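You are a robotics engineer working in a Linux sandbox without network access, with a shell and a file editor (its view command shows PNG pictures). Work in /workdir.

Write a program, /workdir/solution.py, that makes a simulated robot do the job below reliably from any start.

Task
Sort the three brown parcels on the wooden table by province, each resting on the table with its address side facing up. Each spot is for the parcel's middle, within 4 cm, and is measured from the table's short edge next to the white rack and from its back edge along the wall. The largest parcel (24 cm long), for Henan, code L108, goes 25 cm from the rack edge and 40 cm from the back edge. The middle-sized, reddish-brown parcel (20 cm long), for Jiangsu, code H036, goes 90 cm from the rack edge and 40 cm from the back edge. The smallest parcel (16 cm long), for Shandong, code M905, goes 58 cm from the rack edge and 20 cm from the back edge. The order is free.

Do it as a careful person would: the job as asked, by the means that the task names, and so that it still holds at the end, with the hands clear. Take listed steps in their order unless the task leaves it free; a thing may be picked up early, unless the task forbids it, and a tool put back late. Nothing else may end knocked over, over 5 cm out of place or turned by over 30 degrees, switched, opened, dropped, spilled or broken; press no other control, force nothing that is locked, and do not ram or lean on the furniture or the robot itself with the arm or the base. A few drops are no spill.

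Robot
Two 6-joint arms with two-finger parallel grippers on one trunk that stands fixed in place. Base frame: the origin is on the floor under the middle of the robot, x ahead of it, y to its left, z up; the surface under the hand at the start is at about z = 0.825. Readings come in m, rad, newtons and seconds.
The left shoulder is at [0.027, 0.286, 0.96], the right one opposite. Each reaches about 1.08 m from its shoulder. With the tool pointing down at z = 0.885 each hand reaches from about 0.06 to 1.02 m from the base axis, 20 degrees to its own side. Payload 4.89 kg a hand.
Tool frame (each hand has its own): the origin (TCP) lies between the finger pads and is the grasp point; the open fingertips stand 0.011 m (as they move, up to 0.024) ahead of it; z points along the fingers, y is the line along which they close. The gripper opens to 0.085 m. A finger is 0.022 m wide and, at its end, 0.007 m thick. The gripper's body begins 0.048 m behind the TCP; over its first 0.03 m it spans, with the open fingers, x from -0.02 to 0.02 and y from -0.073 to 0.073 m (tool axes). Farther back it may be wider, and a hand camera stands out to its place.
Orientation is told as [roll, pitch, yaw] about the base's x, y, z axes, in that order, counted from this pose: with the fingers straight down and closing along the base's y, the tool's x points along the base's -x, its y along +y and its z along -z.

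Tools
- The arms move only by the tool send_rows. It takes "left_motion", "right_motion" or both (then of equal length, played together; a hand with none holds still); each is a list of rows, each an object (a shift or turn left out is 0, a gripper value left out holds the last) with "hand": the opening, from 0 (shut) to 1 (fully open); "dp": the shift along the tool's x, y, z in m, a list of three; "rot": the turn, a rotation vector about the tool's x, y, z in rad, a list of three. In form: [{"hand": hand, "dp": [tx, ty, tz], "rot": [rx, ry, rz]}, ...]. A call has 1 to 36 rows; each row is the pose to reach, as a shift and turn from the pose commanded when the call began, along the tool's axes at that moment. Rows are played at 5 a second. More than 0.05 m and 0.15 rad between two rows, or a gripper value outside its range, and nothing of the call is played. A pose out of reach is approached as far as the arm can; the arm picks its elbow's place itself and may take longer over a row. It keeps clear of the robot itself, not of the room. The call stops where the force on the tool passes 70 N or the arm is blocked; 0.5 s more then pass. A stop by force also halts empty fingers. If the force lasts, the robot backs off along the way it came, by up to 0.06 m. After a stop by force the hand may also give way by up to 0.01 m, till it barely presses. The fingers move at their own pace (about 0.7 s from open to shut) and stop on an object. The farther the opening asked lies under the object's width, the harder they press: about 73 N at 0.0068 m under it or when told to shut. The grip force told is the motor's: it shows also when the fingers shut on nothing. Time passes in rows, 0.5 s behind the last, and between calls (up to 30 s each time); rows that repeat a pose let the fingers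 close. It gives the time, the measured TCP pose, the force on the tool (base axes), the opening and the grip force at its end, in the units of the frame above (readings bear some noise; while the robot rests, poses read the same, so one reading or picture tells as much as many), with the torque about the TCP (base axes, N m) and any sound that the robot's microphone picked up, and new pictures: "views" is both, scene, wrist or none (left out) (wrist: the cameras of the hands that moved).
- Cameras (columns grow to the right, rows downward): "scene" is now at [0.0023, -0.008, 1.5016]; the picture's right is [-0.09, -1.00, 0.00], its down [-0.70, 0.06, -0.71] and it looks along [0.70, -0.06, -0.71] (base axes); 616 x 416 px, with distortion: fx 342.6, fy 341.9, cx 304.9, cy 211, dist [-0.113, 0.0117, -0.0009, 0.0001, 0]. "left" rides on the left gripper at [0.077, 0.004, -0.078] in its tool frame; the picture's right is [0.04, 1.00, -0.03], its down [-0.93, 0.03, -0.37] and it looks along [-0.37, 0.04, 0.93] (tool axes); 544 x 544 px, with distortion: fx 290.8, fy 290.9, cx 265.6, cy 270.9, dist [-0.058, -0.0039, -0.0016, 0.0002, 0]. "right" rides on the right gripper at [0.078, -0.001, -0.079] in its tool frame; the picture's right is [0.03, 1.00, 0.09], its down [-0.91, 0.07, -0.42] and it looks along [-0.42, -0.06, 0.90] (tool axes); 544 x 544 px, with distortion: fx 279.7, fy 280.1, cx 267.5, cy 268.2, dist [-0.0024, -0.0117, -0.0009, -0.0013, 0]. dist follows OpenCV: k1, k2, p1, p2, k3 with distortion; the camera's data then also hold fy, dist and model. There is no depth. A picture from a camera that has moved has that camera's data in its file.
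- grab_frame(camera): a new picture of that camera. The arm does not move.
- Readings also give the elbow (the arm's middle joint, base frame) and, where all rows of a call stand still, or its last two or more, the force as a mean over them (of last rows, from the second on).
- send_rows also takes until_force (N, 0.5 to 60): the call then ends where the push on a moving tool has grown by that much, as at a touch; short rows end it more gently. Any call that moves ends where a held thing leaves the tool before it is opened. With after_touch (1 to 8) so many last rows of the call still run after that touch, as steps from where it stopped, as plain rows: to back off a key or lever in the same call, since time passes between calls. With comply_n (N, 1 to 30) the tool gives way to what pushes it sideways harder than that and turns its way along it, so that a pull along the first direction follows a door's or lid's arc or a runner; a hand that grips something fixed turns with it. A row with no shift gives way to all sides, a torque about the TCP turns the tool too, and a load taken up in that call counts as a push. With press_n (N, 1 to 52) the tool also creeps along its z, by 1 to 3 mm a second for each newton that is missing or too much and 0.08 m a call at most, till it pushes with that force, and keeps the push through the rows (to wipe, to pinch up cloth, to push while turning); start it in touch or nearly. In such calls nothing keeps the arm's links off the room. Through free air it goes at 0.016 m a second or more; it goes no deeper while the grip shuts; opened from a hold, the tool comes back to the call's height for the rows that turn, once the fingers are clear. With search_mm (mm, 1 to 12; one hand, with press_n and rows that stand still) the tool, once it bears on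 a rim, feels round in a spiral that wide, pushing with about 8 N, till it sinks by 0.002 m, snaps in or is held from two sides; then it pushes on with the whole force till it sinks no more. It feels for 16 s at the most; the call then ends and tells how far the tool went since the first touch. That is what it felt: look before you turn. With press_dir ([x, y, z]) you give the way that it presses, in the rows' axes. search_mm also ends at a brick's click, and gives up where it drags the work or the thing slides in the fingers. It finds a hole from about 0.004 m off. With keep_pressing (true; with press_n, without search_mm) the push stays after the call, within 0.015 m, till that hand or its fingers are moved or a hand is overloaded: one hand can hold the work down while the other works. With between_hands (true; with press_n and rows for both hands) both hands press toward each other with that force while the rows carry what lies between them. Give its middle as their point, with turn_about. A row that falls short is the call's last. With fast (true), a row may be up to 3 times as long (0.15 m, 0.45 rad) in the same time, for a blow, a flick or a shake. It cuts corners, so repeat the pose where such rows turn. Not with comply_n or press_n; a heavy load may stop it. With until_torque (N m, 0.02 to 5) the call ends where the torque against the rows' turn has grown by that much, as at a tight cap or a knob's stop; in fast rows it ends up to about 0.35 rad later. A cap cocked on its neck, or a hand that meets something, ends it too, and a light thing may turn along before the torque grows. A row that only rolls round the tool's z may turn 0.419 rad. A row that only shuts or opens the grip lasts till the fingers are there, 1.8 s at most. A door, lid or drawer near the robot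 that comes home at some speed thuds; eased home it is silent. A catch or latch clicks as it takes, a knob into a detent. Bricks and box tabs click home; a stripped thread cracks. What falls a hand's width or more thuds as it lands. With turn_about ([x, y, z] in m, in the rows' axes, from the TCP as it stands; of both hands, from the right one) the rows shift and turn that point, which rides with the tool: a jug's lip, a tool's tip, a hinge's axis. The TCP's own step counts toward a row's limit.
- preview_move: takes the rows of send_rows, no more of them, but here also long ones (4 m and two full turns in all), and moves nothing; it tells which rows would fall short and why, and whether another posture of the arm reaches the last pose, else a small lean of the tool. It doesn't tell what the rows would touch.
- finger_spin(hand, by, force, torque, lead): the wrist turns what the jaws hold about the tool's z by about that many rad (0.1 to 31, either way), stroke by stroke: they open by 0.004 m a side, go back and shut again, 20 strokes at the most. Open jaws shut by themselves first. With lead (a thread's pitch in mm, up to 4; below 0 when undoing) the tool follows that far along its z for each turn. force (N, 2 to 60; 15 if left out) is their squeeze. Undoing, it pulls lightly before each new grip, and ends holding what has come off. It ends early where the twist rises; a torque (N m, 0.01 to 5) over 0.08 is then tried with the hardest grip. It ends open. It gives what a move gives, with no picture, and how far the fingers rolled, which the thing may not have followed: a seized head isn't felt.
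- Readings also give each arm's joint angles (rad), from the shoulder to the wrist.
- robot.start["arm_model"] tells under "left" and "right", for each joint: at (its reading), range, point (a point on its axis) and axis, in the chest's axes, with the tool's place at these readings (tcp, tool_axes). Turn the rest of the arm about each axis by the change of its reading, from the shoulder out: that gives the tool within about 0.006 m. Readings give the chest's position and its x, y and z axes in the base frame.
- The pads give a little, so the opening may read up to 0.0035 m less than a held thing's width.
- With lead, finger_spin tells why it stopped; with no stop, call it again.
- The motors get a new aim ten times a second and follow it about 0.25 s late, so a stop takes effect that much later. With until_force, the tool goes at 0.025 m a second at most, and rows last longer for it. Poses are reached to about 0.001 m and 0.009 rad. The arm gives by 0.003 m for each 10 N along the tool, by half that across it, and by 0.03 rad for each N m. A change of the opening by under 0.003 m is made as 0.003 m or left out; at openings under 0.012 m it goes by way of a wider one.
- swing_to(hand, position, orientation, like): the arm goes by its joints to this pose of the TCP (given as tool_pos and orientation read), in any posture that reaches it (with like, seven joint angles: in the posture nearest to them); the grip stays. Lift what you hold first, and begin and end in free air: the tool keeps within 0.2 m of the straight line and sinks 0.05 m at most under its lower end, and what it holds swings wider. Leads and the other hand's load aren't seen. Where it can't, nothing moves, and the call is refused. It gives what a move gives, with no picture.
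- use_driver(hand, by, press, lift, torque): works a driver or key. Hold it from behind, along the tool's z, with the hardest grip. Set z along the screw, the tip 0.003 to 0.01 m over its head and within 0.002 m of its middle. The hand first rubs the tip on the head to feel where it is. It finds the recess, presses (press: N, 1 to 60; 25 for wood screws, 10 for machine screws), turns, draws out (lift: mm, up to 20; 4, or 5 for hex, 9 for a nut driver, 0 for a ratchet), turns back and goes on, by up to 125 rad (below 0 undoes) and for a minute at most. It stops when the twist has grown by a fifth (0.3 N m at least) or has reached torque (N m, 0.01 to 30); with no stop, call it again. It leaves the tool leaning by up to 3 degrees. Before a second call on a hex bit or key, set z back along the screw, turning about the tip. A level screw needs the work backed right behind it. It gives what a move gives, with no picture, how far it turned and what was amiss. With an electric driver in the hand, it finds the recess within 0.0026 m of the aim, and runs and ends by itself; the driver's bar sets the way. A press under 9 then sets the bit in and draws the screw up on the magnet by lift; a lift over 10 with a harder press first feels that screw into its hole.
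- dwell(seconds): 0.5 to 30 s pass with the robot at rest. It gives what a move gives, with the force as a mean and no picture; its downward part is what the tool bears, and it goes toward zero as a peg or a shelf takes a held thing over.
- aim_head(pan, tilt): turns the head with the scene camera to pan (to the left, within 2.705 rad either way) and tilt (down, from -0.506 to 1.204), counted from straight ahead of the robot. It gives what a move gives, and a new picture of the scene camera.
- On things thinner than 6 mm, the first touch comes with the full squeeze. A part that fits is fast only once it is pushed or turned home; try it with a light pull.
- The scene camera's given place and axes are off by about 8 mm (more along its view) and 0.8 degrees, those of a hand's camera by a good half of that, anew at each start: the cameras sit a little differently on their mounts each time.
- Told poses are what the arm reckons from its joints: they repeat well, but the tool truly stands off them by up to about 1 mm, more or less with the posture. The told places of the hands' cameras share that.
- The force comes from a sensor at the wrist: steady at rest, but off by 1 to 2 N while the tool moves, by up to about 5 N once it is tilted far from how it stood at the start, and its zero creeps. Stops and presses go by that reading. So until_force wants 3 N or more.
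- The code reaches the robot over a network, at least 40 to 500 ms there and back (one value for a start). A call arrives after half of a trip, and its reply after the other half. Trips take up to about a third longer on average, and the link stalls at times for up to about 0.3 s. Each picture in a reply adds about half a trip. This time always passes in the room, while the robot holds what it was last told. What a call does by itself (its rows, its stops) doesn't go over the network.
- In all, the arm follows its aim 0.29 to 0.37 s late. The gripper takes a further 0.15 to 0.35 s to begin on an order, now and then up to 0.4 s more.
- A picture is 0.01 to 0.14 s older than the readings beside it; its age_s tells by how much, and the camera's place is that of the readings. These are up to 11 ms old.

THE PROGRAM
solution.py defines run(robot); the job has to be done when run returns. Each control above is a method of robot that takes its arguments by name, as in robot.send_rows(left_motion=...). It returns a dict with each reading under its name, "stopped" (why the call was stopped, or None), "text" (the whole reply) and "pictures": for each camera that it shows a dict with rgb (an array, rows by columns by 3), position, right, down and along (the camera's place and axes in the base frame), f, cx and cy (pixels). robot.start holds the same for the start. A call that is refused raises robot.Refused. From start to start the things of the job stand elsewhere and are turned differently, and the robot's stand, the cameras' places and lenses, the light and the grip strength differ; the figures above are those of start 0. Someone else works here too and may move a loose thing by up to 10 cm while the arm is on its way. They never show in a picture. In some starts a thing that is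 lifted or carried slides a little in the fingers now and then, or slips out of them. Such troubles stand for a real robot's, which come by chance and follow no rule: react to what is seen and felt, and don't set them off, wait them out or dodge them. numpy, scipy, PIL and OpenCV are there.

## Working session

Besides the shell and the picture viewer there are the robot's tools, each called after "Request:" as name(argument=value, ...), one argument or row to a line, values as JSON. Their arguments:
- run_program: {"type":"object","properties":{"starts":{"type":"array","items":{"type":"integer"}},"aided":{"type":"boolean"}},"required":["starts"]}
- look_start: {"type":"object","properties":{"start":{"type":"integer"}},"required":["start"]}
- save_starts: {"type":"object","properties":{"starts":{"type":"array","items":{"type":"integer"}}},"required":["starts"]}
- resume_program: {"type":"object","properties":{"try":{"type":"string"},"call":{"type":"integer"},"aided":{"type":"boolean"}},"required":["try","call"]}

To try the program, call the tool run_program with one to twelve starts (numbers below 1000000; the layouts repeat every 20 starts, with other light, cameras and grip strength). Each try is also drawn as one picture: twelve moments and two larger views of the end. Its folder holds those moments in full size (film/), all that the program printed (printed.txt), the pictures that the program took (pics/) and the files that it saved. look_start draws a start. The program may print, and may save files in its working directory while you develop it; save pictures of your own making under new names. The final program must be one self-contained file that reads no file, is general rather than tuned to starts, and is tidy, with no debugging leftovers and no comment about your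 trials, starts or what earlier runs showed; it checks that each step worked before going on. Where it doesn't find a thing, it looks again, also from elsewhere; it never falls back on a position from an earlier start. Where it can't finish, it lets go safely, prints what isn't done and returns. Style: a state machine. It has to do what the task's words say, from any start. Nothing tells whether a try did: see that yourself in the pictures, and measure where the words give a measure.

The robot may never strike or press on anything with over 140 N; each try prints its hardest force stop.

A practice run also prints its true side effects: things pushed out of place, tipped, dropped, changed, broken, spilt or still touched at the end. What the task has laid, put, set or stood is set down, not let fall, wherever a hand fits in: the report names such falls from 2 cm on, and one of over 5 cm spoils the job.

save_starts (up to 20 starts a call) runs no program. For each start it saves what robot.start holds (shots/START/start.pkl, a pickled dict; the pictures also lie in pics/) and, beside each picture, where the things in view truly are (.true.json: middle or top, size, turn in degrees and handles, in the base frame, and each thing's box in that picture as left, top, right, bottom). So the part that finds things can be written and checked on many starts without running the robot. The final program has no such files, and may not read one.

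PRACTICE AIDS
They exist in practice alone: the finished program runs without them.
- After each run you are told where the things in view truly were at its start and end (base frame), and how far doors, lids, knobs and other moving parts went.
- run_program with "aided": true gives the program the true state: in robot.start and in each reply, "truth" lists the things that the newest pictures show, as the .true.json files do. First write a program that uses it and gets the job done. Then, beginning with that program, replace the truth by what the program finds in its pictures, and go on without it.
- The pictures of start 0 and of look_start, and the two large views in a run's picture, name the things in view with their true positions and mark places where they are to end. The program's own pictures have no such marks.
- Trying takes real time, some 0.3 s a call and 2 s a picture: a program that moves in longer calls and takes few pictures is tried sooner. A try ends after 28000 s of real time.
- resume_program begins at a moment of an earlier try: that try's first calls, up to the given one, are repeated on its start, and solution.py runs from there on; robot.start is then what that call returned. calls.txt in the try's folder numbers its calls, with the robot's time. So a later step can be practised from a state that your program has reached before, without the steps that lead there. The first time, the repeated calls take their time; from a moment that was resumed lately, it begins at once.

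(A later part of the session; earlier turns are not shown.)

```bash
cd /workdir/dev && ls -la && wc -l p*.py && cat p0*.py p1*.py
```

```text
total 9272
drwxr-xr-x 4 agent agent    4096 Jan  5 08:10 .
drwxr-xr-x 7 agent agent    4096 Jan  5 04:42 ..
-rw-r--r-- 1 agent agent     606 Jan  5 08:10 a.txt
-rw-r--r-- 1 agent agent     662 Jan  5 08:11 b.txt
drwxr-xr-x 2 agent agent    4096 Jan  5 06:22 bak
drwxr-xr-x 2 agent agent    4096 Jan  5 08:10 bak2
-rwxr-xr-x 1 agent agent     186 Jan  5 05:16 build.sh
-rw-r--r-- 1 agent agent    1913 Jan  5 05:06 common.py
-rw-r--r-- 1 agent agent     278 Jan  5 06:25 ed.py
-rw-r--r-- 1 agent agent    2031 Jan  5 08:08 h.py
-rw-r--r-- 1 agent agent    1583 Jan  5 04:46 lib0.py
-rw-r--r-- 1 agent agent    2359 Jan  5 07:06 logger.py
-rw-r--r-- 1 agent agent 1969110 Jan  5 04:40 m0.png
-rw-r--r-- 1 agent agent 2024687 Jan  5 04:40 m12.png
-rw-r--r-- 1 agent agent  662259 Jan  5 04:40 m18.png
-rw-r--r-- 1 agent agent 1944597 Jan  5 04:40 m6.png
-rw-r--r-- 1 agent agent    5636 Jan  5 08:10 p0_head.py
-rw-r--r-- 1 agent agent   16037 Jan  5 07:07 p1_see.py
-rw-r--r-- 1 agent agent    8698 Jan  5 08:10 p2_arm.py
-rw-r--r-- 1 agent agent   12835 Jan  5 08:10 p3_plan.py
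-rw-r--r-- 1 agent agent   14405 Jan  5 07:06 p4_machine.py
-rw-r--r-- 1 agent agent    1140 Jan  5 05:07 t1.py
-rw-r--r-- 1 agent agent     450 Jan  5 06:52 t2.py
-rw-r--r-- 1 agent agent    2815 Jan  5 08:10 t3.py
-rw-r--r-- 1 agent agent     751 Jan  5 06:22 t4.py
-rw-r--r-- 1 agent agent     842 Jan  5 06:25 t5.py
-rw-r--r-- 1 agent agent     975 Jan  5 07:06 t6.py
-rw-r--r-- 1 agent agent 2743354 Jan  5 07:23 v.png
  150 p0_head.py
  312 p1_see.py
  166 p2_arm.py
  249 p3_plan.py
  309 p4_machine.py
 1186 total
"""Sort three parcels to their spots on the table by pushing them.

The parcels are wider than the jaws, so they stay on the table, address side up, and are slid
with two open fingers laid against a side face. The job is a state machine (class Sorter):

    PARK -> MEASURE -> SURVEY -> PLAN -> APPROACH -> LOWER -> PUSH -> WITHDRAW -> SURVEY ...

Lengths are in metres and places in the robot's base frame. "Table coordinates" are (u, v):
the distances from the table's rack edge and from its back edge.
"""
import heapq
from dataclasses import dataclass, replace
from enum import Enum, auto
from functools import cache, reduce
from itertools import count, pairwise, permutations, product

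import cv2
import numpy as np
from scipy import ndimage, optimize
from scipy.spatial.distance import cdist
from scipy.spatial.transform import Rotation, Slerp

# Each parcel's size (length, width, height) and its spot in table coordinates.
SIZES = {
    "Henan L108": (0.238, 0.161, 0.113),
    "Jiangsu H036": (0.205, 0.139, 0.120),
    "Shandong M905": (0.160, 0.105, 0.075),
}
SPOTS = {
    "Henan L108": (0.25, 0.40),
    "Jiangsu H036": (0.90, 0.40),
    "Shandong M905": (0.58, 0.20),
}
TOLERANCE = 0.04         # what the task allows
GOOD_ENOUGH = 0.015      # nearer than this to its spot, a parcel is left alone
SURE = 0.3               # least agreement between a found parcel and the pictures
MAX_STROKES = 30
MAX_TROUBLES = 16

USUAL_TABLE_HEIGHT = (0.75, 0.02)  # first guess and its doubt; the true height is felt

# The room, in table coordinates and heights over the table top.
WALL_V = 0.0
RACK_SIDE_U = (-0.115, -0.05)
RACK_FRONT_V = 0.605
RACK_BAY_Z = (0.07, 0.565)
CLUTTER_HEIGHT = 0.24    # other things on the table count as columns this tall
PLATE_EDGE = (0.17, 0.81)  # front (x) and top (z) of the plate that carries the arms

MAP_CELL = 0.005         # step of the map of other things
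MARGIN = 0.012           # least distance kept from loose things and the rack
COMFORT = 0.04           # further distance that is kept where there is room
HOVER = 0.145            # of the fingertips over the table before they go down beside a parcel
GAP = 0.01               # least distance of the fingers from a parcel as they go down beside it
CROSS_OVER = 0.2         # how far a hand may work beyond the table's middle
SPARE_REACH = 0.008      # an arm never stretches closer than this to its full length
MAX_OPENING = 0.085
TOUCH_FORCE = 4.0
JAM_FORCE = 14.0
PUSH_FORCE = 24.0

HANDS = ("left", "right")
UP = np.array([0.0, 0.0, 1.0])
FINGERS_DOWN = np.diag([-1.0, 1.0, -1.0])


def turn(axis, angle):
    return Rotation.from_euler(axis, angle).as_matrix()


def unit(vectors):
    return vectors / (np.linalg.norm(vectors, axis=-1, keepdims=True) + 1e-12)


def at_height(xy, z):
    xy = np.asarray(xy, float)
    return np.concatenate([xy, np.broadcast_to(z, xy.shape[:-1])[..., None]], -1)


def plane_axes(yaw):
    """Rows: the x and y axes of a level frame turned by yaw."""
    return np.array([[np.cos(yaw), np.sin(yaw)], [-np.sin(yaw), np.cos(yaw)]])


def box_distance(*excess):
    """Signed distance to a box, from how far a point lies outside it along each axis."""
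    outside = np.sqrt(sum(np.maximum(e, 0) ** 2 for e in excess))
    return outside + np.minimum(reduce(np.maximum, excess), 0)


@dataclass(frozen=True, eq=False)
class Table:
    corner: np.ndarray   # where the rack edge meets the back edge
    yaw: float           # direction of u
    size: np.ndarray     # along u and v
    z: float

    def local(self, points):
        return (points[..., :2] - self.corner) @ plane_axes(self.yaw).T

    def place(self, uv):
        return self.corner + np.asarray(uv) @ plane_axes(self.yaw)

    def beyond_edge(self, points):
        return (np.abs(self.local(points) - self.size / 2) - self.size / 2).max(-1)


@dataclass(frozen=True, eq=False)
class Parcel:
    name: str
    size: np.ndarray
    xy: np.ndarray
    yaw: float           # direction of the long side
    label: np.ndarray    # two opposite corners of the label, along the length and the width

    @property
    def pose(self):
        return np.append(self.xy, self.yaw)

    @property
    def label_is_up(self):
        return np.prod((self.label[2:] - self.label[:2]) / self.size[:2]) > 0.2

    def corners(self, z, grow=0.0):
        return box_corners(self.pose[None], self.size + grow, z)[0]

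    def excess(self, points):
        """How far points lie outside the footprint, along the length and the width."""
        local = (points[..., :2] - self.xy) @ plane_axes(self.yaw).T
        return np.moveaxis(np.abs(local) - self.size[:2] / 2, -1, 0)

    def hides(self, points, eye, z, grow=0.012):
        """Whether the lines from the eye to the points pass through or close by this parcel."""
        middle, axes = at_height(self.xy, z + self.size[2] / 2), turn("z", self.yaw)
        start, way, half = (eye - middle) @ axes, (points - eye) @ axes + 1e-9, self.size / 2 + grow
        near, far = np.sort([(-half - start) / way, (half - start) / way], axis=0)
        return np.maximum(near.max(-1), 0) < np.minimum(far.min(-1), 1)


def placed(local, poses):
    """Points (n, k, 2) given in level frames (x, y, yaw), in the base frame."""
    return poses[:, None, :2] + local @ plane_axes(poses[:, 2]).transpose(2, 0, 1)


def box_corners(poses, size, z):
    """Corners (n, 8, 3) of a box at poses (n, 3): the foot counter-clockwise, then the top."""
    xy = placed(np.array([[1, 1], [-1, 1], [-1, -1], [1, -1]]) * size[:2] / 2, poses)
    return np.concatenate([at_height(xy, z), at_height(xy, z + size[2])], 1)


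# ---------------------------------------------------------------------------------- seeing

def sample(image, pixels):
    return ndimage.map_coordinates(image, [pixels[..., 1], pixels[..., 0]], order=1,
                                   mode="nearest")


class View:
    """An undistorted picture with its camera.

    `pale` is each pixel's share of blue, scaled so that the table's wood is 0 and white or grey
    things are 1. Cardboard lies between the two, whatever the light and the colour cast. A
    close-up shows too little to find that scale, and borrows the `tones` of a wider view.
    """

    def __init__(self, picture, mount, robot_balls, tones=None):
        self.told_axes = np.array([picture[k] for k in ("right", "down", "along")], float)
        self.told_position = np.array(picture["position"], float)
        self.set_mount(mount)
        rgb = self._undistort(picture)
        self.shape = rgb.shape[:2]
        self.usable &= ~self._covered_by(*robot_balls)

        warm, blue = (rgb[..., 0] + rgb[..., 1]) / 2 + 0.5, rgb[..., 2]
        self.tones = wood, grey, black = tones or self._find_tones(warm, blue / warm)
        self.pale = np.where(warm < black, 1.0, (blue / warm - wood) / (grey - wood))
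        self.extra_blue = blue - wood * warm

    @staticmethod
    def _find_tones(warm, share):
        """The share of blue in wood and in grey things, and the brightness that counts as black."""
        lit = share[warm > 0.5 * np.median(warm)]
        wood = np.median(lit[lit < np.percentile(lit, 4) + 0.15])
        grey = max(np.median(lit[lit >= min(0.75, np.percentile(lit, 95))]), wood + 0.5)
        return wood, grey, np.median(warm[(share < wood + 0.1 * (grey - wood)) & (warm > 5)]) / 4

    def _undistort(self, picture, border=30):
        self.focal = np.array([picture["f"], picture.get("fy", picture["f"])])
        self.centre = np.array([picture["cx"], picture["cy"]]) + border
        lens, ideal = np.diag([*self.focal, 1.0]), np.diag([*self.focal, 1.0])
        lens[:2, 2], ideal[:2, 2] = self.centre - border, self.centre
        rows, cols = picture["rgb"].shape[:2]
        x, y = cv2.initUndistortRectifyMap(
            lens, np.array(picture.get("dist", np.zeros(5)), float), None, ideal,
            (cols + 2 * border, rows + 2 * border), cv2.CV_32FC1)
        self.usable = ndimage.binary_erosion((x > 0) & (x < cols - 1) & (y > 0) & (y < rows - 1))
        smooth = cv2.GaussianBlur(picture["rgb"].astype(np.float32), (0, 0), 0.7)
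        return cv2.remap(smooth, x, y, cv2.INTER_LINEAR)

    def set_mount(self, mount):
        """Correct the told camera pose by a small turn and shift in the camera's own axes."""
        self.axes = Rotation.from_rotvec(mount[:3]).as_matrix() @ self.told_axes
        self.position = self.told_position + mount[3:] @ self.told_axes

    def depth(self, points):
        return (points - self.position) @ self.axes[2]

    def project(self, points):
        seen = (points - self.position) @ self.axes.T
        return seen[..., :2] / np.maximum(seen[..., 2:], 0.01) * self.focal + self.centre

    def rays(self, pixels):
        return at_height((pixels - self.centre) / self.focal, 1.0) @ self.axes

    def on_plane(self, pixels, z):
        rays = self.rays(pixels)
        return self.position + rays * (z - self.position[2]) / np.minimum(rays[..., 2:], -0.01)

    def pixel_grid(self, step=1):
        return np.stack(np.meshgrid(np.arange(step // 2, self.shape[1], step),
                                    np.arange(step // 2, self.shape[0], step)), -1)

    def _covered_by(self, centres, radii):
        rays = self.rays(self.pixel_grid(4))
        rays /= np.linalg.norm(rays, axis=-1, keepdims=True)
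        offsets = centres - self.position
        distance = np.linalg.norm(offsets, axis=1)
        outer = distance > radii + 0.01
        spread = np.arcsin(radii[outer] / distance[outer]) + 0.04
        covered = (rays @ (offsets / distance[:, None])[outer].T > np.cos(spread)).any(-1)
        return cv2.resize(covered.astype(np.uint8), self.shape[::-1]) > 0

    def outline(self, points, grow=0):
        """Mask of the convex body with these corners, widened by so many pixels."""
        mask = np.zeros(self.shape, np.uint8)
        hull = cv2.convexHull(np.round(self.project(points)).astype(np.int32))
        cv2.fillConvexPoly(mask, hull, 1)
        if grow:
            cv2.polylines(mask, [hull], True, 1, 2 * grow)
        return mask > 0

    def wood_edge(self):
        """Pixels on the border of the largest patch of wood, where the colour changes most."""
        wood = ndimage.binary_opening((cv2.blur(self.pale, (3, 3)) < 0.18) & self.usable,
                                      iterations=2)
        borders, _ = cv2.findContours(wood.astype(np.uint8), cv2.RETR_EXTERNAL,
                                      cv2.CHAIN_APPROX_NONE)
        if not borders:
            return np.empty((0, 2))
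        border = max(borders, key=cv2.contourArea)[:, 0].astype(float)
        hull = cv2.convexHull(border.astype(np.float32))
        along = np.roll(border, -5, 0) - np.roll(border, 5, 0)
        outward = along[:, ::-1] * [-1, 1] / (np.linalg.norm(along, axis=1)[:, None] + 1e-9)
        outer = [i for i in range(0, len(border), 3)
                 if cv2.pointPolygonTest(hull, tuple(border[i]), True) < 12]
        border, outward = border[outer], outward[outer]
        steps = np.arange(-3, 6.01, 0.25)
        across = border[:, None] + steps[:, None] * outward[:, None]
        rise = ndimage.gaussian_filter1d(sample(self.extra_blue, across), 3, axis=1, order=1)
        real = (sample(self.usable.astype(np.float32), across).min(1) > 0.5) & (
            sample(self.pale, across[:, -1]) > 0.28)
        return (border + steps[rise.argmax(1), None] * outward)[real]


def fit_table(views, z, z_doubt):
    """Fit one rectangle to the table's edges in all views, along with each camera's mounting
    error. Gives the table and the mounts, or None where the edges don't make a table."""
    edges = {name: view.wood_edge() for name, view in views.items()}
    if len(edges["scene"]) < 60:
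        return None
    rough = views["scene"].on_plane(edges["scene"], z)[:, :2]
    yaw = min(np.pi / 2 + np.radians(np.arange(-30, 31)), key=lambda a: np.prod(
        np.ptp(np.percentile(rough @ plane_axes(a).T, [3, 97], axis=0), axis=0)))
    low, high = np.percentile(rough @ plane_axes(yaw).T, [3, 97], axis=0)
    guess = np.concatenate([low @ plane_axes(yaw), [yaw], high - low, [z],
                            np.zeros(6 * len(views))])
    mount_doubt = np.array([0.009, 0.009, 0.009, 0.005, 0.005, 0.009])
    doubt = np.concatenate([[0.3] * 5, [z_doubt]] + [
        mount_doubt * (1.0 if name == "scene" else 0.55) for name in views])

    def unpack(x):
        mounts = dict(zip(views, x[6:].reshape(-1, 6)))
        for name, view in views.items():
            view.set_mount(mounts[name])
        points = np.concatenate([view.on_plane(edges[name], x[5])
                                 for name, view in views.items()])
        return Table(x[:2], x[2], x[3:5], x[5]), mounts, points

    def misfit(x, outlier):
        table, _, points = unpack(x)
        off = table.beyond_edge(points)
        return np.append(0.5 * off / np.hypot(outlier, off), (x - guess) / doubt)

    x = guess
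    for outlier in (0.04, 0.012, 0.004):
        x = optimize.least_squares(misfit, x, args=(outlier,), x_scale=0.01, max_nfev=30).x
    table, mounts, points = unpack(x)
    uv = table.local(points)
    support = (np.abs(np.hstack([uv, uv - table.size])) < 0.006).sum(0)
    if support.min() < 12 or np.any(table.size < np.max(list(SPOTS.values()), 0)):
        return None
    return table, mounts


class BoxMatcher:
    """Scores poses of a labelled box by how well its faces match the views' colours."""

    SIDE, TOP, LABEL, ROUGH_TOP, SEEN = range(5)

    def __init__(self, views, table):
        self.views, self.table = views, table
        self.evidence = [self._evidence(view) for view in views]
        self.ignore([])

    def _evidence(self, view):
        """For each kind of face, how much each pixel speaks for (+) or against (-) it."""
        table = self.table
        ground = view.on_plane(view.pixel_grid(), table.z)
        uv, eye = table.local(ground), table.local(view.position)
        wall_u = eye[0] + (uv[..., 0] - eye[0]) * eye[1] / np.maximum(eye[1] - uv[..., 1], 1e-3)
        # The floor has the colour of cardboard, so only the table and the wall serve as backdrop.
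        wall = (uv[..., 1] < 0) & (wall_u > RACK_SIDE_U[1]) & (wall_u < table.size[0])
        seen = view.usable & (wall | (table.beyond_edge(ground) < 0))
        grey = np.clip((view.pale - 0.65) / 0.15, 0, 1)
        side = (1 - grey) * np.clip((view.pale - 0.10) / 0.10, -1, 1) - 0.5 * grey
        top = (1 - grey) * np.clip((view.pale - 0.24) / 0.10, -1, 1) - 0.5 * grey
        # The wall is as grey as a label, so in front of it grey is no sign of one.
        label = grey * (2 - wall) - 1
        layers = [side, top, label - top, top + grey * (1 - 0.5 * wall), np.ones_like(grey)]
        return np.stack(layers) * seen

    def ignore(self, parcels):
        """Leave out the pixels that these parcels account for."""
        self.sums = []
        for view, evidence in zip(self.views, self.evidence):
            for parcel in parcels:
                evidence = evidence * ~view.outline(parcel.corners(self.table.z), grow=1)
            self.sums.append(np.pad(evidence, ((0, 0), (0, 0), (1, 0))).cumsum(2))

    def _sum_over(self, faces, layer):
        """Evidence within the faces (..., 4, 3) that turn toward a camera. The evidence is summed
        up along its rows already, so it is enough to find where rows enter and leave a face."""
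        normal = np.cross(faces[..., 1, :] - faces[..., 0, :], faces[..., 2, :] - faces[..., 1, :])
        parts = (np.arange(32) + 0.5) / 32
        total = np.zeros(faces.shape[:-2])
        for view, sums in zip(self.views, self.sums):
            shown = (((view.position - faces[..., 0, :]) * normal).sum(-1) > 0) & (
                view.depth(faces).min(-1) > 0.03)
            x, y = view.project(faces[shown]).T[..., None]
            first, last = np.clip([y.min(0), y.max(0)], 0, view.shape[0] - 1)
            rows = first + parts * (last - first)
            along = (rows - y) / (np.roll(y, 1, 0) - y + 1e-9)
            cuts, on_border = x + along * (np.roll(x, 1, 0) - x), np.abs(along - 0.5) <= 0.5
            left, right = (sample(sums[layer], np.stack([column + 0.5, rows], -1)) for column in (
                cuts.min(0, where=on_border, initial=view.shape[1]),
                cuts.max(0, where=on_border, initial=-1)))
            total[shown] += ((right - left) * (last - first)).mean(1)
        return total

    def _box_sum(self, poses, size, side, top):
        corners = box_corners(poses, size, self.table.z)
        sides = corners[:, [[0, 1, 5, 4], [1, 2, 6, 5], [2, 3, 7, 6], [3, 0, 4, 7]]]
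        return self._sum_over(sides, side).sum(1) + self._sum_over(corners[:, 4:], top)

    def _scores(self, poses, labels, size):
        local = labels[:, [[2, 3], [0, 3], [0, 1], [2, 1]]]
        faces = at_height(placed(local, poses), self.table.z + size[2])
        return self._box_sum(poses, size, self.SIDE, self.TOP) + self._sum_over(faces, self.LABEL)

    def score(self, parcel):
        return self._scores(parcel.pose[None], parcel.label[None], parcel.size)[0]

    def agreement(self, parcel):
        """From -1 (only wood shows where the parcel should be) to 1 (all of it matches)."""
        area = self._box_sum(parcel.pose[None], parcel.size, self.SEEN, self.SEEN)[0]
        return self.score(parcel) / (area + 300)

    def refine(self, parcel):
        """Climb to the best pose and label outline near the given ones."""
        moves = np.diag([1.0, 1, 10, 1, 1, 1, 1])
        box_alone = np.hstack([plane_axes(parcel.yaw), np.zeros((2, 1)), -np.eye(2), -np.eye(2)])
        moves = np.vstack([np.zeros(7), moves, -moves, box_alone, -box_alone])
        half = parcel.size[:2] / 2
        x, step = np.append(parcel.pose, parcel.label), 0.008
        while step > 0.0004:
            trials = x + moves * step
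            trials[:, 3:] = np.clip(trials[:, 3:], np.append(-half, [0, 0]), np.append([0, 0], half))
            best = self._scores(trials[:, :3], trials[:, 3:], parcel.size).argmax()
            x, step = trials[best], step if best else step / 2
        return replace(parcel, xy=x[:2], yaw=x[2], label=x[3:])

    def search(self, name, places):
        """The best pose of this parcel near any of the places."""
        size, found = np.array(SIZES[name]), []
        label = np.append(-size[:2], size[:2]) / 3
        for yaw in np.arange(6) * np.pi / 6:
            rough = self._box_sum(at_height(places, yaw), size, self.SIDE, self.ROUGH_TOP)
            found.append(self.refine(Parcel(name, size, places[rough.argmax()], yaw, label)))
        return max(found, key=self.score)

    def track(self, parcels):
        """Refit each parcel near where it is thought to be. Gives them and their agreements."""
        parcels, agreements = dict(parcels), {}
        for name in parcels:
            self.ignore([other for other in parcels.values() if other.name != name])
            parcels[name] = self.refine(parcels[name])
            agreements[name] = self.agreement(parcels[name])
        return parcels, agreements


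def table_grid(table, step):
    u, v = (np.arange(step / 2, extent, step) for extent in table.size)
    return table.place(np.stack(np.meshgrid(u, v, indexing="ij"), -1))


def find_parcels(views, table):
    """Find three boxes anywhere on the table and tell them apart by their sizes."""
    matcher = BoxMatcher(views, table)
    places, boxes = table_grid(table, 0.025).reshape(-1, 2), []
    for name in SIZES:
        boxes.append(matcher.search(name, places))
        matcher.ignore(boxes)
        places = places[box_distance(*boxes[-1].excess(places)) > 0.04]
    fits = {}
    for box in boxes:
        matcher.ignore([other for other in boxes if other is not box])
        for name in SIZES:
            parcel = matcher.search(name, box.xy[None])
            fits[box, name] = parcel, max(matcher.score(parcel), 1.0)
    order = max(permutations(boxes),
                key=lambda order: np.prod([fits[key][1] for key in zip(order, SIZES)]))
    return matcher.track({name: fits[box, name][0] for box, name in zip(order, SIZES)})


def colours_at(points, view, parcels, z):
    """How pale a view is at these points; nan where it misses them or a parcel may hide them."""
    pixels = view.project(points)
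    seen = (sample(view.usable.astype(np.float32), pixels) > 0.5) & (view.depth(points) > 0.03)
    for parcel in parcels:
        seen &= ~parcel.hides(points, view.position, z)
    return np.where(seen, sample(view.pale, pixels), np.nan)


def has_moved(parcel, others, views, z):
    """Whether some view shows brown where the inner part of the parcel's label should be."""
    inner = np.linspace(parcel.label[:2] + 0.02, parcel.label[2:] - 0.02, 15)
    grid = np.stack(np.meshgrid(*inner.T), -1).reshape(1, -1, 2)
    points = at_height(placed(grid, parcel.pose[None]), z + parcel.size[2])
    return parcel.label_is_up and any(
        (colours_at(points, view, others, z) < 0.55).mean() > 0.1 for view in views
        if view.position[2] > z + parcel.size[2] + 0.06)


def find_clutter(views, table, parcels, witnesses):
    """Map of other things on the table: cells where no view shows bare wood and so many views
    show something that is neither a parcel nor the robot."""
    cells = at_height(table_grid(table, MAP_CELL), table.z)
    pale = np.array([colours_at(cells, view, parcels.values(), table.z) for view in views])
    taken = ~(pale < 0.25).any(0) & ((pale >= 0.25).sum(0) >= witnesses)
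    return ndimage.binary_opening(taken & (table.beyond_edge(cells) < -0.01), np.ones((4, 4)))
```

```bash
cd /workdir/dev && cat p2*.py
```

```text
# ------------------------------------------------------------------------ arms and obstacles

def fingertip_reach(opening):
    """How far the fingertips stand ahead of the TCP; they swing forward as the jaws close."""
    return np.sqrt(0.057 ** 2 - (opening / 2 - 0.005) ** 2) - 0.032


def hand_balls(opening):
    """Balls (x, y, z, radius) in the tool frame that cover the gripper and its camera."""
    pad, tip = opening / 2 + 0.0035, fingertip_reach(opening)
    finger = np.array([[0.006, pad, tip - 0.004, 0.006], [-0.006, pad, tip - 0.004, 0.006],
                       [0, pad + 0.003, tip - 0.022, 0.014], [0, pad + 0.01, tip - 0.048, 0.02],
                       [0, 0.054, -0.066, 0.024], [0, 0.04, -0.09, 0.03]])
    body = [[0, 0, -0.105, 0.061], [0, 0, -0.165, 0.056], [0.083, 0, -0.088, 0.02]]
    return np.vstack([finger, finger * [1, -1, 1, 1], body])


class Arm:
    """Where an arm's links lie for a pose of its tool, with the elbow up."""

    def __init__(self, hand, start):
        model = start["arm_model"][hand]
        base, shoulder, _, elbow, wrist, knuckle, flange = np.array(model["point"])
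        hinge = np.array(model["axis"][1])
        self.side = 1 if hand == "left" else -1
        self.base = base + start["chest position"]
        self.upper = np.linalg.norm(np.cross(elbow - shoulder, hinge))
        self.fore = np.linalg.norm(wrist - elbow)
        self.offset = abs((knuckle - base) @ hinge)
        to_tcp = np.array(model["tcp"]) - knuckle
        self.hand_length = abs(to_tcp @ model["axis"][6])
        self.wrist_length = abs((flange - knuckle) @ model["axis"][5])

    def _wrist(self, tcp, axes):
        """For tool places (..., 3) and axes: where the three wrist joints lie, from the hand
        inward, and the normal of the upright plane in which the arm folds."""
        head = tcp - self.hand_length * axes[..., 2]
        dx, dy, _ = np.moveaxis(head - self.base, -1, 0)
        bearing = np.arctan2(dy, dx) + self.side * np.arcsin(
            self.offset / np.maximum(np.hypot(dx, dy), self.offset))
        across = np.stack([-np.sin(bearing), np.cos(bearing), 0 * bearing], -1)
        knuckle = head - self.wrist_length * unit(np.cross(axes[..., 2], across))
        return head, knuckle, knuckle + self.side * self.offset * across, across

    def slack(self, tcp, axes):
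        """How much reach is left at each pose; below 0 where the arm can't take it."""
        head, knuckle, wrist, _ = self._wrist(tcp, axes)
        in_range = (np.linalg.norm((head - self.base)[..., :2], axis=-1) > 0.2) & (
            ((head - knuckle) * axes[..., 0]).sum(-1) < 0.85 * self.wrist_length)
        span = np.linalg.norm(wrist - self.base, axis=-1)
        return np.where(in_range, self.upper + self.fore - span, -1.0)

    def balls(self, tcp, axes, opening=MAX_OPENING):
        """Centres (..., k, 3) and radii (k) of balls that cover the arm at each pose."""
        head, knuckle, wrist, across = self._wrist(tcp, axes)
        span = np.linalg.norm(wrist - self.base, axis=-1, keepdims=True)
        line, inward = (wrist - self.base) / span, knuckle - wrist
        part = (span ** 2 + self.upper ** 2 - self.fore ** 2) / (2 * span)
        elbow = self.base + part * line + np.cross(line, across) * np.sqrt(
            np.maximum(self.upper ** 2 - part ** 2, 0))
        links = [(head, 0.06), (knuckle, 0.058), (wrist, 0.055), ((wrist + knuckle) / 2, 0.048),
                 (elbow, 0.07), (elbow + inward, 0.078)]
        links += [(wrist + t * (elbow - wrist), 0.05) for t in np.linspace(0.14, 0.84, 6)]
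        links += [(self.base + inward + t * (elbow - self.base), 0.064 if t else 0.08)
                  for t in np.linspace(0, 0.85, 6)]
        hand = hand_balls(opening)
        centres = np.concatenate([tcp[..., None, :] + hand[:, :3] @ np.swapaxes(axes, -1, -2),
                                  np.stack([centre for centre, _ in links], -2)], -2)
        return centres, np.append(hand[:, 3], [radius for _, radius in links])


class Room:
    """Distances to the wall, the rack and the things on the table. `snags` are the places where
    a hand has been held up before."""

    BORDER = 60

    def __init__(self, table, clutter, snags=()):
        self.table, self.snags = table, np.reshape(snags, (-1, 2))
        taken = np.pad(clutter, self.BORDER)
        outside, inside = map(ndimage.distance_transform_edt, (~taken, taken))
        self.clutter_distance = (outside - inside) * MAP_CELL if taken.any() else 1.0 + inside

    def to_clutter(self, uv):
        index = np.clip(uv / MAP_CELL + self.BORDER, 0, np.array(self.clutter_distance.shape) - 1)
        return self.clutter_distance[tuple(np.moveaxis(index.astype(int), -1, 0))]

    def snags_near(self, xy):
        return (np.linalg.norm(xy[..., None, :] - self.snags, axis=-1) < 0.04).sum(-1)

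    def clearance(self, centres, radii, parcels, wall_v=WALL_V):
        """Free room round each set of balls (..., k, 3), beyond the margin that must be kept."""
        uv = self.table.local(centres)
        u, v, z = uv[..., 0], uv[..., 1], centres[..., 2] - self.table.z
        (inner, outer), (low, high) = RACK_SIDE_U, RACK_BAY_Z
        gaps = [
            box_distance(np.maximum(inner - u, u - outer), v - RACK_FRONT_V),
            box_distance(u - outer, v - RACK_FRONT_V, np.minimum(z - low, high - z)),
            box_distance(centres[..., 0] - PLATE_EDGE[0], centres[..., 2] - PLATE_EDGE[1]),
            box_distance(self.to_clutter(uv), z - CLUTTER_HEIGHT),
        ] + [box_distance(*parcel.excess(centres), z - parcel.size[2]) for parcel in parcels]
        return (np.minimum(reduce(np.minimum, gaps) - MARGIN, v - wall_v) - radii).min(-1)


def through(waypoints, step=0.03, turn_step=0.12):
    """Closely spaced tool places and axes along straight lines through (place, axes) poses."""
    places, axes = [], []
    for (p0, a0), (p1, a1) in pairwise(waypoints):
        angle = Rotation.from_matrix(a0.T @ a1).magnitude()
        count = int(max(np.linalg.norm(p1 - p0) / step, angle / turn_step)) + 1
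        parts = np.arange(1, count + 1) / count
        places.append(p0 + parts[:, None] * (p1 - p0))
        axes.append(Slerp([0, 1], Rotation.from_matrix([a0, a1]))(parts).as_matrix())
    return np.concatenate(places), np.concatenate(axes)


def ways_up(arm, low, high):
    """Ways from a pose near the table to one high over it: rise, drawing back a little."""
    place, axes = low
    back = at_height((arm.base - place)[:2], 0.0)
    back /= np.linalg.norm(back)
    return [[low, (place + rise * UP + draw * back, axes), high]
            for rise, draw in product((0.05, 0.11, 0.18), (0.0, 0.04, 0.10))]


def ways_round_post(arm, low, high):
    """Ways out of the rack: swing backward, fold the arm, then swing forward inside the post."""
    place, axes = low
    out = place - arm.base

    def swung(offset, angle):
        about_base = turn("z", arm.side * angle)
        return arm.base + about_base @ offset, about_base @ axes

    ahead = -arm.side * np.arctan2(out[1], out[0])
    ways = []
    for back, radius in product((0.0, 0.2, 0.4, 0.6, 0.8), (0.23, 0.28)):
        folded = at_height(out[:2] * radius / np.linalg.norm(out[:2]), out[2] + 0.12)
        ways.append([swung(out, angle) for angle in np.linspace(0, back, 4)]
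                    + [swung(folded, angle) for angle in np.linspace(back, ahead, 6)] + [high])
    return ways


def crowding(clearance):
    return 4 * np.maximum(1 - clearance / COMFORT, 0) ** 2


def safest_way(ways, arm, room, parcels, other_arm):
    """The way with the most room. Gives it, the least clearance on each of its legs, and whether
    it is free: in reach, and no closer to anything than is allowed or than its ends already are."""
    def judge(way):
        legs = [through([a, a, b], step=0.015) for a, b in pairwise(way)]
        places, axes = map(np.concatenate, zip(*legs))
        (centres, radii), slack = arm.balls(places, axes), arm.slack(places, axes)
        apart = np.linalg.norm(centres[:, :, None] - other_arm[0], axis=-1) - other_arm[1]
        free = np.minimum(room.clearance(centres, radii, parcels),
                          (apart.min(-1) - radii).min(-1))
        fault = max(0, min(0, free[0], free[-1]) - 0.006 - free.min(),
                    min(SPARE_REACH / 2, slack[0]) - slack.min())
        cost = np.linalg.norm(np.diff(places, axis=0), axis=1) @ (1 + 3 * crowding(free[1:] / 2))
        firsts = np.cumsum([0] + [len(leg[0]) for leg in legs[:-1]])
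        return cost + 1e4 * fault, way, np.minimum.reduceat(free, firsts), fault == 0

    return min(map(judge, ways), key=lambda verdict: verdict[0])[1:]
```

```bash
cd /workdir/dev && cat p3*.py
```

```text
# -------------------------------------------------------------------------- planning pushes

@dataclass(frozen=True, eq=False)
class Contact:
    """One way, or an array of ways, of laying two fingers against the middle of a side face.
    They are given in a frame under the parcel's middle whose x is the heading of the push."""
    axes: np.ndarray
    offset: np.ndarray
    rise: np.ndarray     # from there up to where the fingertips pass over all parcels
    opening: float

    def __getitem__(self, index):
        return Contact(self.axes[index], self.offset[index], self.rise[index], self.opening)

    @property
    def tilt(self):
        return np.arccos(np.minimum(-self.axes[..., 2, 2], 1.0))

    def tool(self, track, gap=0.0):
        """Tool places and axes along a track (n, 3) of the parcel's x, y and heading."""
        frames = turn("z", track[:, 2:])
        offsets = np.einsum("nij,...j->...ni", frames, self.offset - [gap, 0, 0])
        return at_height(track[:, :2], 0.0) + offsets, frames @ self.axes[..., None, :, :]


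@dataclass(frozen=True, eq=False)
class Stroke:
    """One push without letting go."""
    name: str
    hand: str
    contact: Contact
    gap: float           # between fingers and face while the hand goes down
    track: np.ndarray


def contacts(depth, width, height, z):
    """The hand poses to try on a face. A hand may lean over the parcel or along the face, which
    lends reach and keeps the wrist off the wall and the rack."""
    opening, found = min(MAX_OPENING, width - 0.045), []
    for flip, over, along in product((0, np.pi), (0, 0.21, 0.42), (0, -0.2, 0.2, -0.38, 0.38)):
        axes = turn("y", over) @ turn("x", along) @ turn("z", flip) @ FINGERS_DOWN
        tips = np.array([[-0.011 * np.cos(flip), y * (opening / 2 + 0.0035),
                          fingertip_reach(opening)] for y in (-1, 1)]) @ axes.T
        lower, upper = tips[tips[:, 2].argsort()]
        bite = 0.025 - 0.025 * abs(along)
        offset = np.array([-depth / 2 - upper[0] - bite * np.tan(over), 0,
                           z + height - bite - upper[2]])
        found.append((axes, offset, z + HOVER - offset[2] - lower[2]))
    return Contact(*map(np.array, zip(*found)), opening)


def arcs(start, bends, lengths):
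    """Tracks (bends, lengths, 3) from a place and heading, each of one curvature."""
    turned = np.outer(bends, lengths)
    chord, mean = lengths * np.sinc(turned / (2 * np.pi)), start[2] + turned / 2
    return start + np.stack([chord * np.cos(mean), chord * np.sin(mean), turned], -1)


def arc_to(starts, target):
    """Curvature and length of the arcs that lead from places and headings to a target."""
    way = target - starts[..., :2]
    chord = np.linalg.norm(way, axis=-1) + 1e-6
    off = (np.arctan2(way[..., 1], way[..., 0]) - starts[..., 2] + np.pi) % (2 * np.pi) - np.pi
    return 2 * np.sin(off) / chord, chord / np.maximum(np.sinc(off / np.pi), 1e-6)


class PushPlanner:
    """Searches, cheapest first, for strokes that slide one parcel to an acceptable place.

    Two fingers on a face steer a parcel like a cart: it follows straight lines and wide arcs
    without any need of friction at the fingers.
    """

    FACES = np.outer(np.arange(4), [0, 0, np.pi / 2])   # from a parcel's pose to its four headings
    STEP, LONGEST, MOST_TURN = 0.015, 0.42, 0.9
    STROKE_COST = 0.2    # costs are in metres of easy pushing
    DRIFT = 0.05         # how far a parcel may stray for each metre pushed

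    def __init__(self, room, arms, parcel, others):
        self.room, self.arms, self.parcel, self.others = room, arms, parcel, others
        length, width, height = parcel.size
        self.contacts = [contacts(*size, height, room.table.z)
                         for size in ((length, width), (width, length))]
        self.spot = room.table.place(SPOTS[parcel.name])
        self.most_bend = 1 / (1.2 * np.hypot(length, width))
        foot = box_corners(np.zeros((1, 3)), parcel.size, 0.0)[0, :4, :2]
        self.rim = np.linspace(foot, np.roll(foot, 1, 0), 7, endpoint=False).reshape(1, -1, 2)

    def parcel_room(self, poses):
        table = self.room.table
        points = at_height(placed(self.rim, poses.reshape(-1, 3)), table.z + 0.06)
        free = self.room.clearance(points, 0.0, self.others, wall_v=WALL_V - 0.008)
        return np.minimum(free, 0.025 - table.beyond_edge(points).max(-1)).reshape(poses.shape[:-1])

    def _hand_room(self, hand, contact, track, gap=0.0):
        arm, table = self.arms[hand], self.room.table
        tcp, axes = contact.tool(track, gap)
        return reduce(np.minimum, [
            self.room.clearance(*arm.balls(tcp, axes, contact.opening), self.others),
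            arm.slack(tcp + contact.rise[:, None, None] * UP, axes) - SPARE_REACH,
            arm.side * (table.local(tcp)[..., 0] - table.size[0] / 2) + CROSS_OVER])

    def _entries(self, hand, contact, start):
        """The best few contacts with which a hand can go down: they, their gaps and costs."""
        tcp, axes = contact.tool(start[None])
        to_wall = -plane_axes(self.room.table.yaw)[1] @ axes[:, 0, :2]
        contact = contact[(to_wall[:, 0] < 0.35) & (to_wall[:, 2] > -0.1)]
        behind = arcs(start, [0.0], np.array([0.0, -GAP, -2 * GAP]))[0]
        free = np.minimum.accumulate(self._hand_room(hand, contact, behind), axis=1)
        cost = (self.STROKE_COST + 0.2 * contact.tilt + 0.08 * crowding(free[:, 1])
                + 0.5 * self.room.snags_near(tcp[0, 0, :2]))
        best = [k for k in cost.argsort() if free[k, 1] > 0][:3]
        return contact[best], np.where(free[best, 2] > GAP, 2 * GAP, GAP), cost[best]

    def _fan(self, pose, face):
        """All strokes on one face: (cost, end pose, hand, contact, gap, track) for each."""
        start = pose + self.FACES[face]
        bend, length = arc_to(start, self.spot)
        bends = np.append([0, -0.5, 0.5, -1, 1], np.clip(bend / self.most_bend, -1, 1))
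        step = max(length / np.ceil(length / self.STEP), self.STEP / 2)
        lengths = np.arange(0, self.LONGEST, step)
        tracks = arcs(start, bends * self.most_bend, lengths)
        free = None
        for hand in HANDS:
            options, gaps, entry_cost = self._entries(hand, self.contacts[face % 2], start)
            if not len(gaps):
                continue
            if free is None:
                free = self.parcel_room(tracks - self.FACES[face])
            fits = np.logical_and.accumulate((free > min(0, free[0, 0]) - 0.001) & (
                np.abs(tracks[..., 2] - start[2]) < self.MOST_TURN), axis=1)
            hand_room, snags = np.full((len(gaps),) + fits.shape, -1.0), np.zeros(fits.shape)
            hand_room[:, fits] = self._hand_room(hand, options, tracks[fits])
            snags[fits] = self.room.snags_near(options[0].tool(tracks[fits])[0][:, :2])
            rate = (1 + 0.3 * options.tilt[:, None, None] + 0.6 * bends[:, None] ** 2 + 6 * snags
                    + crowding(free - self.DRIFT * lengths) + crowding(hand_room))
            cost = (entry_cost[:, None, None] + 0.04 * crowding(hand_room)
                    + step * np.where(hand_room > 0, rate, np.inf).cumsum(2))
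            best, cost = cost.argmin(0), cost.min(0)
            each = [(hand, options[k], gap) for k, gap in enumerate(gaps)]
            for arc, end in np.argwhere(np.isfinite(cost) & (lengths > 0)):
                yield (cost[arc, end], tracks[arc, end] - self.FACES[face],
                       (*each[best[arc, end]], tracks[arc, :end + 1]))

    def _search(self, end_cost, guess, patience):
        """Gives the cost and the strokes, or (inf, []). end_cost prices ending at each of some
        poses, and guess tells how much it would still cost to go on from them."""
        def cell(poses):
            return list(map(tuple, np.round((poses - self.parcel.pose) / [0.02, 0.02, 0.2])))

        best, tie = (end_cost(self.parcel.pose[None])[0], []), count()
        queue, done = [(0.0, next(tie), 0.0, (0, 0, 0), self.parcel.pose, [])], set()
        while queue and queue[0][0] < best[0] and len(done) < patience:
            _, _, spent, key, pose, strokes = heapq.heappop(queue)
            if key in done:
                continue
            done.add(key)
            found = [stroke for face in range(4) for stroke in self._fan(pose, face)]
            if not found:
                continue
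            costs, poses, more = zip(*found)
            costs, poses = spent + np.array(costs), np.array(poses)
            totals = costs + end_cost(poses)
            if totals.min() < best[0]:
                best = totals.min(), strokes + [more[totals.argmin()]]
                patience = min(patience, len(done) + 20)
            for rank, *node, stroke in zip(costs + guess(poses), costs, cell(poses), poses, more):
                heapq.heappush(queue, (rank, next(tie), *node, strokes + [stroke]))
        return best[0], [Stroke(self.parcel.name, *stroke) for stroke in best[1]]

    def to_spot(self, patience):
        def miss(poses):
            return np.linalg.norm(poses[:, :2] - self.spot, axis=1)

        def end_cost(poses):
            return np.where(miss(poses) < 0.7 * TOLERANCE, 0.3 * (miss(poses) / GOOD_ENOUGH) ** 2,
                            np.inf)

        def guess(poses):
            bend, length = arc_to(poses[:, None] + self.FACES, self.spot)
            direct = ((np.abs(bend) < self.most_bend) & (length < self.LONGEST)).any(1)
            return 1.5 * (miss(poses) + self.STROKE_COST * (2 - direct))

        ends = np.array(list(product(*(self.spot[:, None] + [-0.018, 0, 0.018]), np.arange(8) * 0.4)))
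        if self.parcel_room(ends).max() < 0:
            return np.inf, []
        return self._search(end_cost, guess, patience)

    def away_from(self, places, distances, patience):
        """Strokes that leave the parcel at least so far from each of the places."""
        def free(poses):
            return ((cdist(poses[:, :2], places) - distances).min(1)
                    - np.linalg.norm(self.parcel.size[:2]) / 2 - MARGIN)

        return self._search(lambda poses: np.where(free(poses) > 0, 0.05 * crowding(free(poses)), np.inf),
                            lambda poses: self.STROKE_COST + 2 * np.maximum(-free(poses), 0), patience)


class JobPlanner:
    """Chooses the order of the parcels, and clears the way where they block each other."""

    def __init__(self, room, arms, parcels, patience=200):
        self.room, self.arms, self.parcels, self.patience = room, arms, parcels, patience
        self.to_spot = cache(self._to_spot)

    def _to_spot(self, name, placed_before=frozenset(), alone=False):
        others = [replace(other, xy=self.room.table.place(SPOTS[other.name]))
                  if other.name in placed_before else other
                  for other in self.parcels.values() if other.name != name and not alone]
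        return PushPlanner(self.room, self.arms, self.parcels[name], others).to_spot(self.patience)

    def best_order(self, names):
        """The cheapest order in which each of these parcels can reach its spot, or None."""
        def cost(order):
            return sum(self.to_spot(name, frozenset(order[:i]))[0] for i, name in enumerate(order))

        order = min(permutations(names), key=cost)
        return order if np.isfinite(cost(order)) else None

    def make_way(self, name):
        """Strokes that take another parcel out of the way that this one would go."""
        strokes = self.to_spot(name, alone=True)[1]
        path = np.concatenate([stroke.track[:, :2] for stroke in strokes])
        hand_path = np.concatenate([s.contact.tool(s.track, s.gap)[0][:, :2] for s in strokes])
        widths = np.repeat([np.linalg.norm(self.parcels[name].size[:2]) / 2, 0.08], len(path))
        for blocker in (parcel for parcel in self.parcels.values() if parcel.name != name):
            others = [parcel for parcel in self.parcels.values() if parcel is not blocker]
            aside = PushPlanner(self.room, self.arms, blocker, others).away_from(
                np.vstack([path, hand_path]), widths, self.patience)[1]
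            if aside:
                return aside
        return []

    def next_strokes(self, names):
        """The strokes for the parcel that should move next; none if nothing can be done."""
        order = self.best_order(names)
        if order is None:
            names = [name for name in names if self.to_spot(name, alone=True)[1]]
            order = self.best_order(names)
        if order is None:
            for name in names:
                if strokes := self.make_way(name):
                    return strokes
        for name in order or names:
            if strokes := self.to_spot(name, frozenset())[1]:
                return strokes
        return []
```

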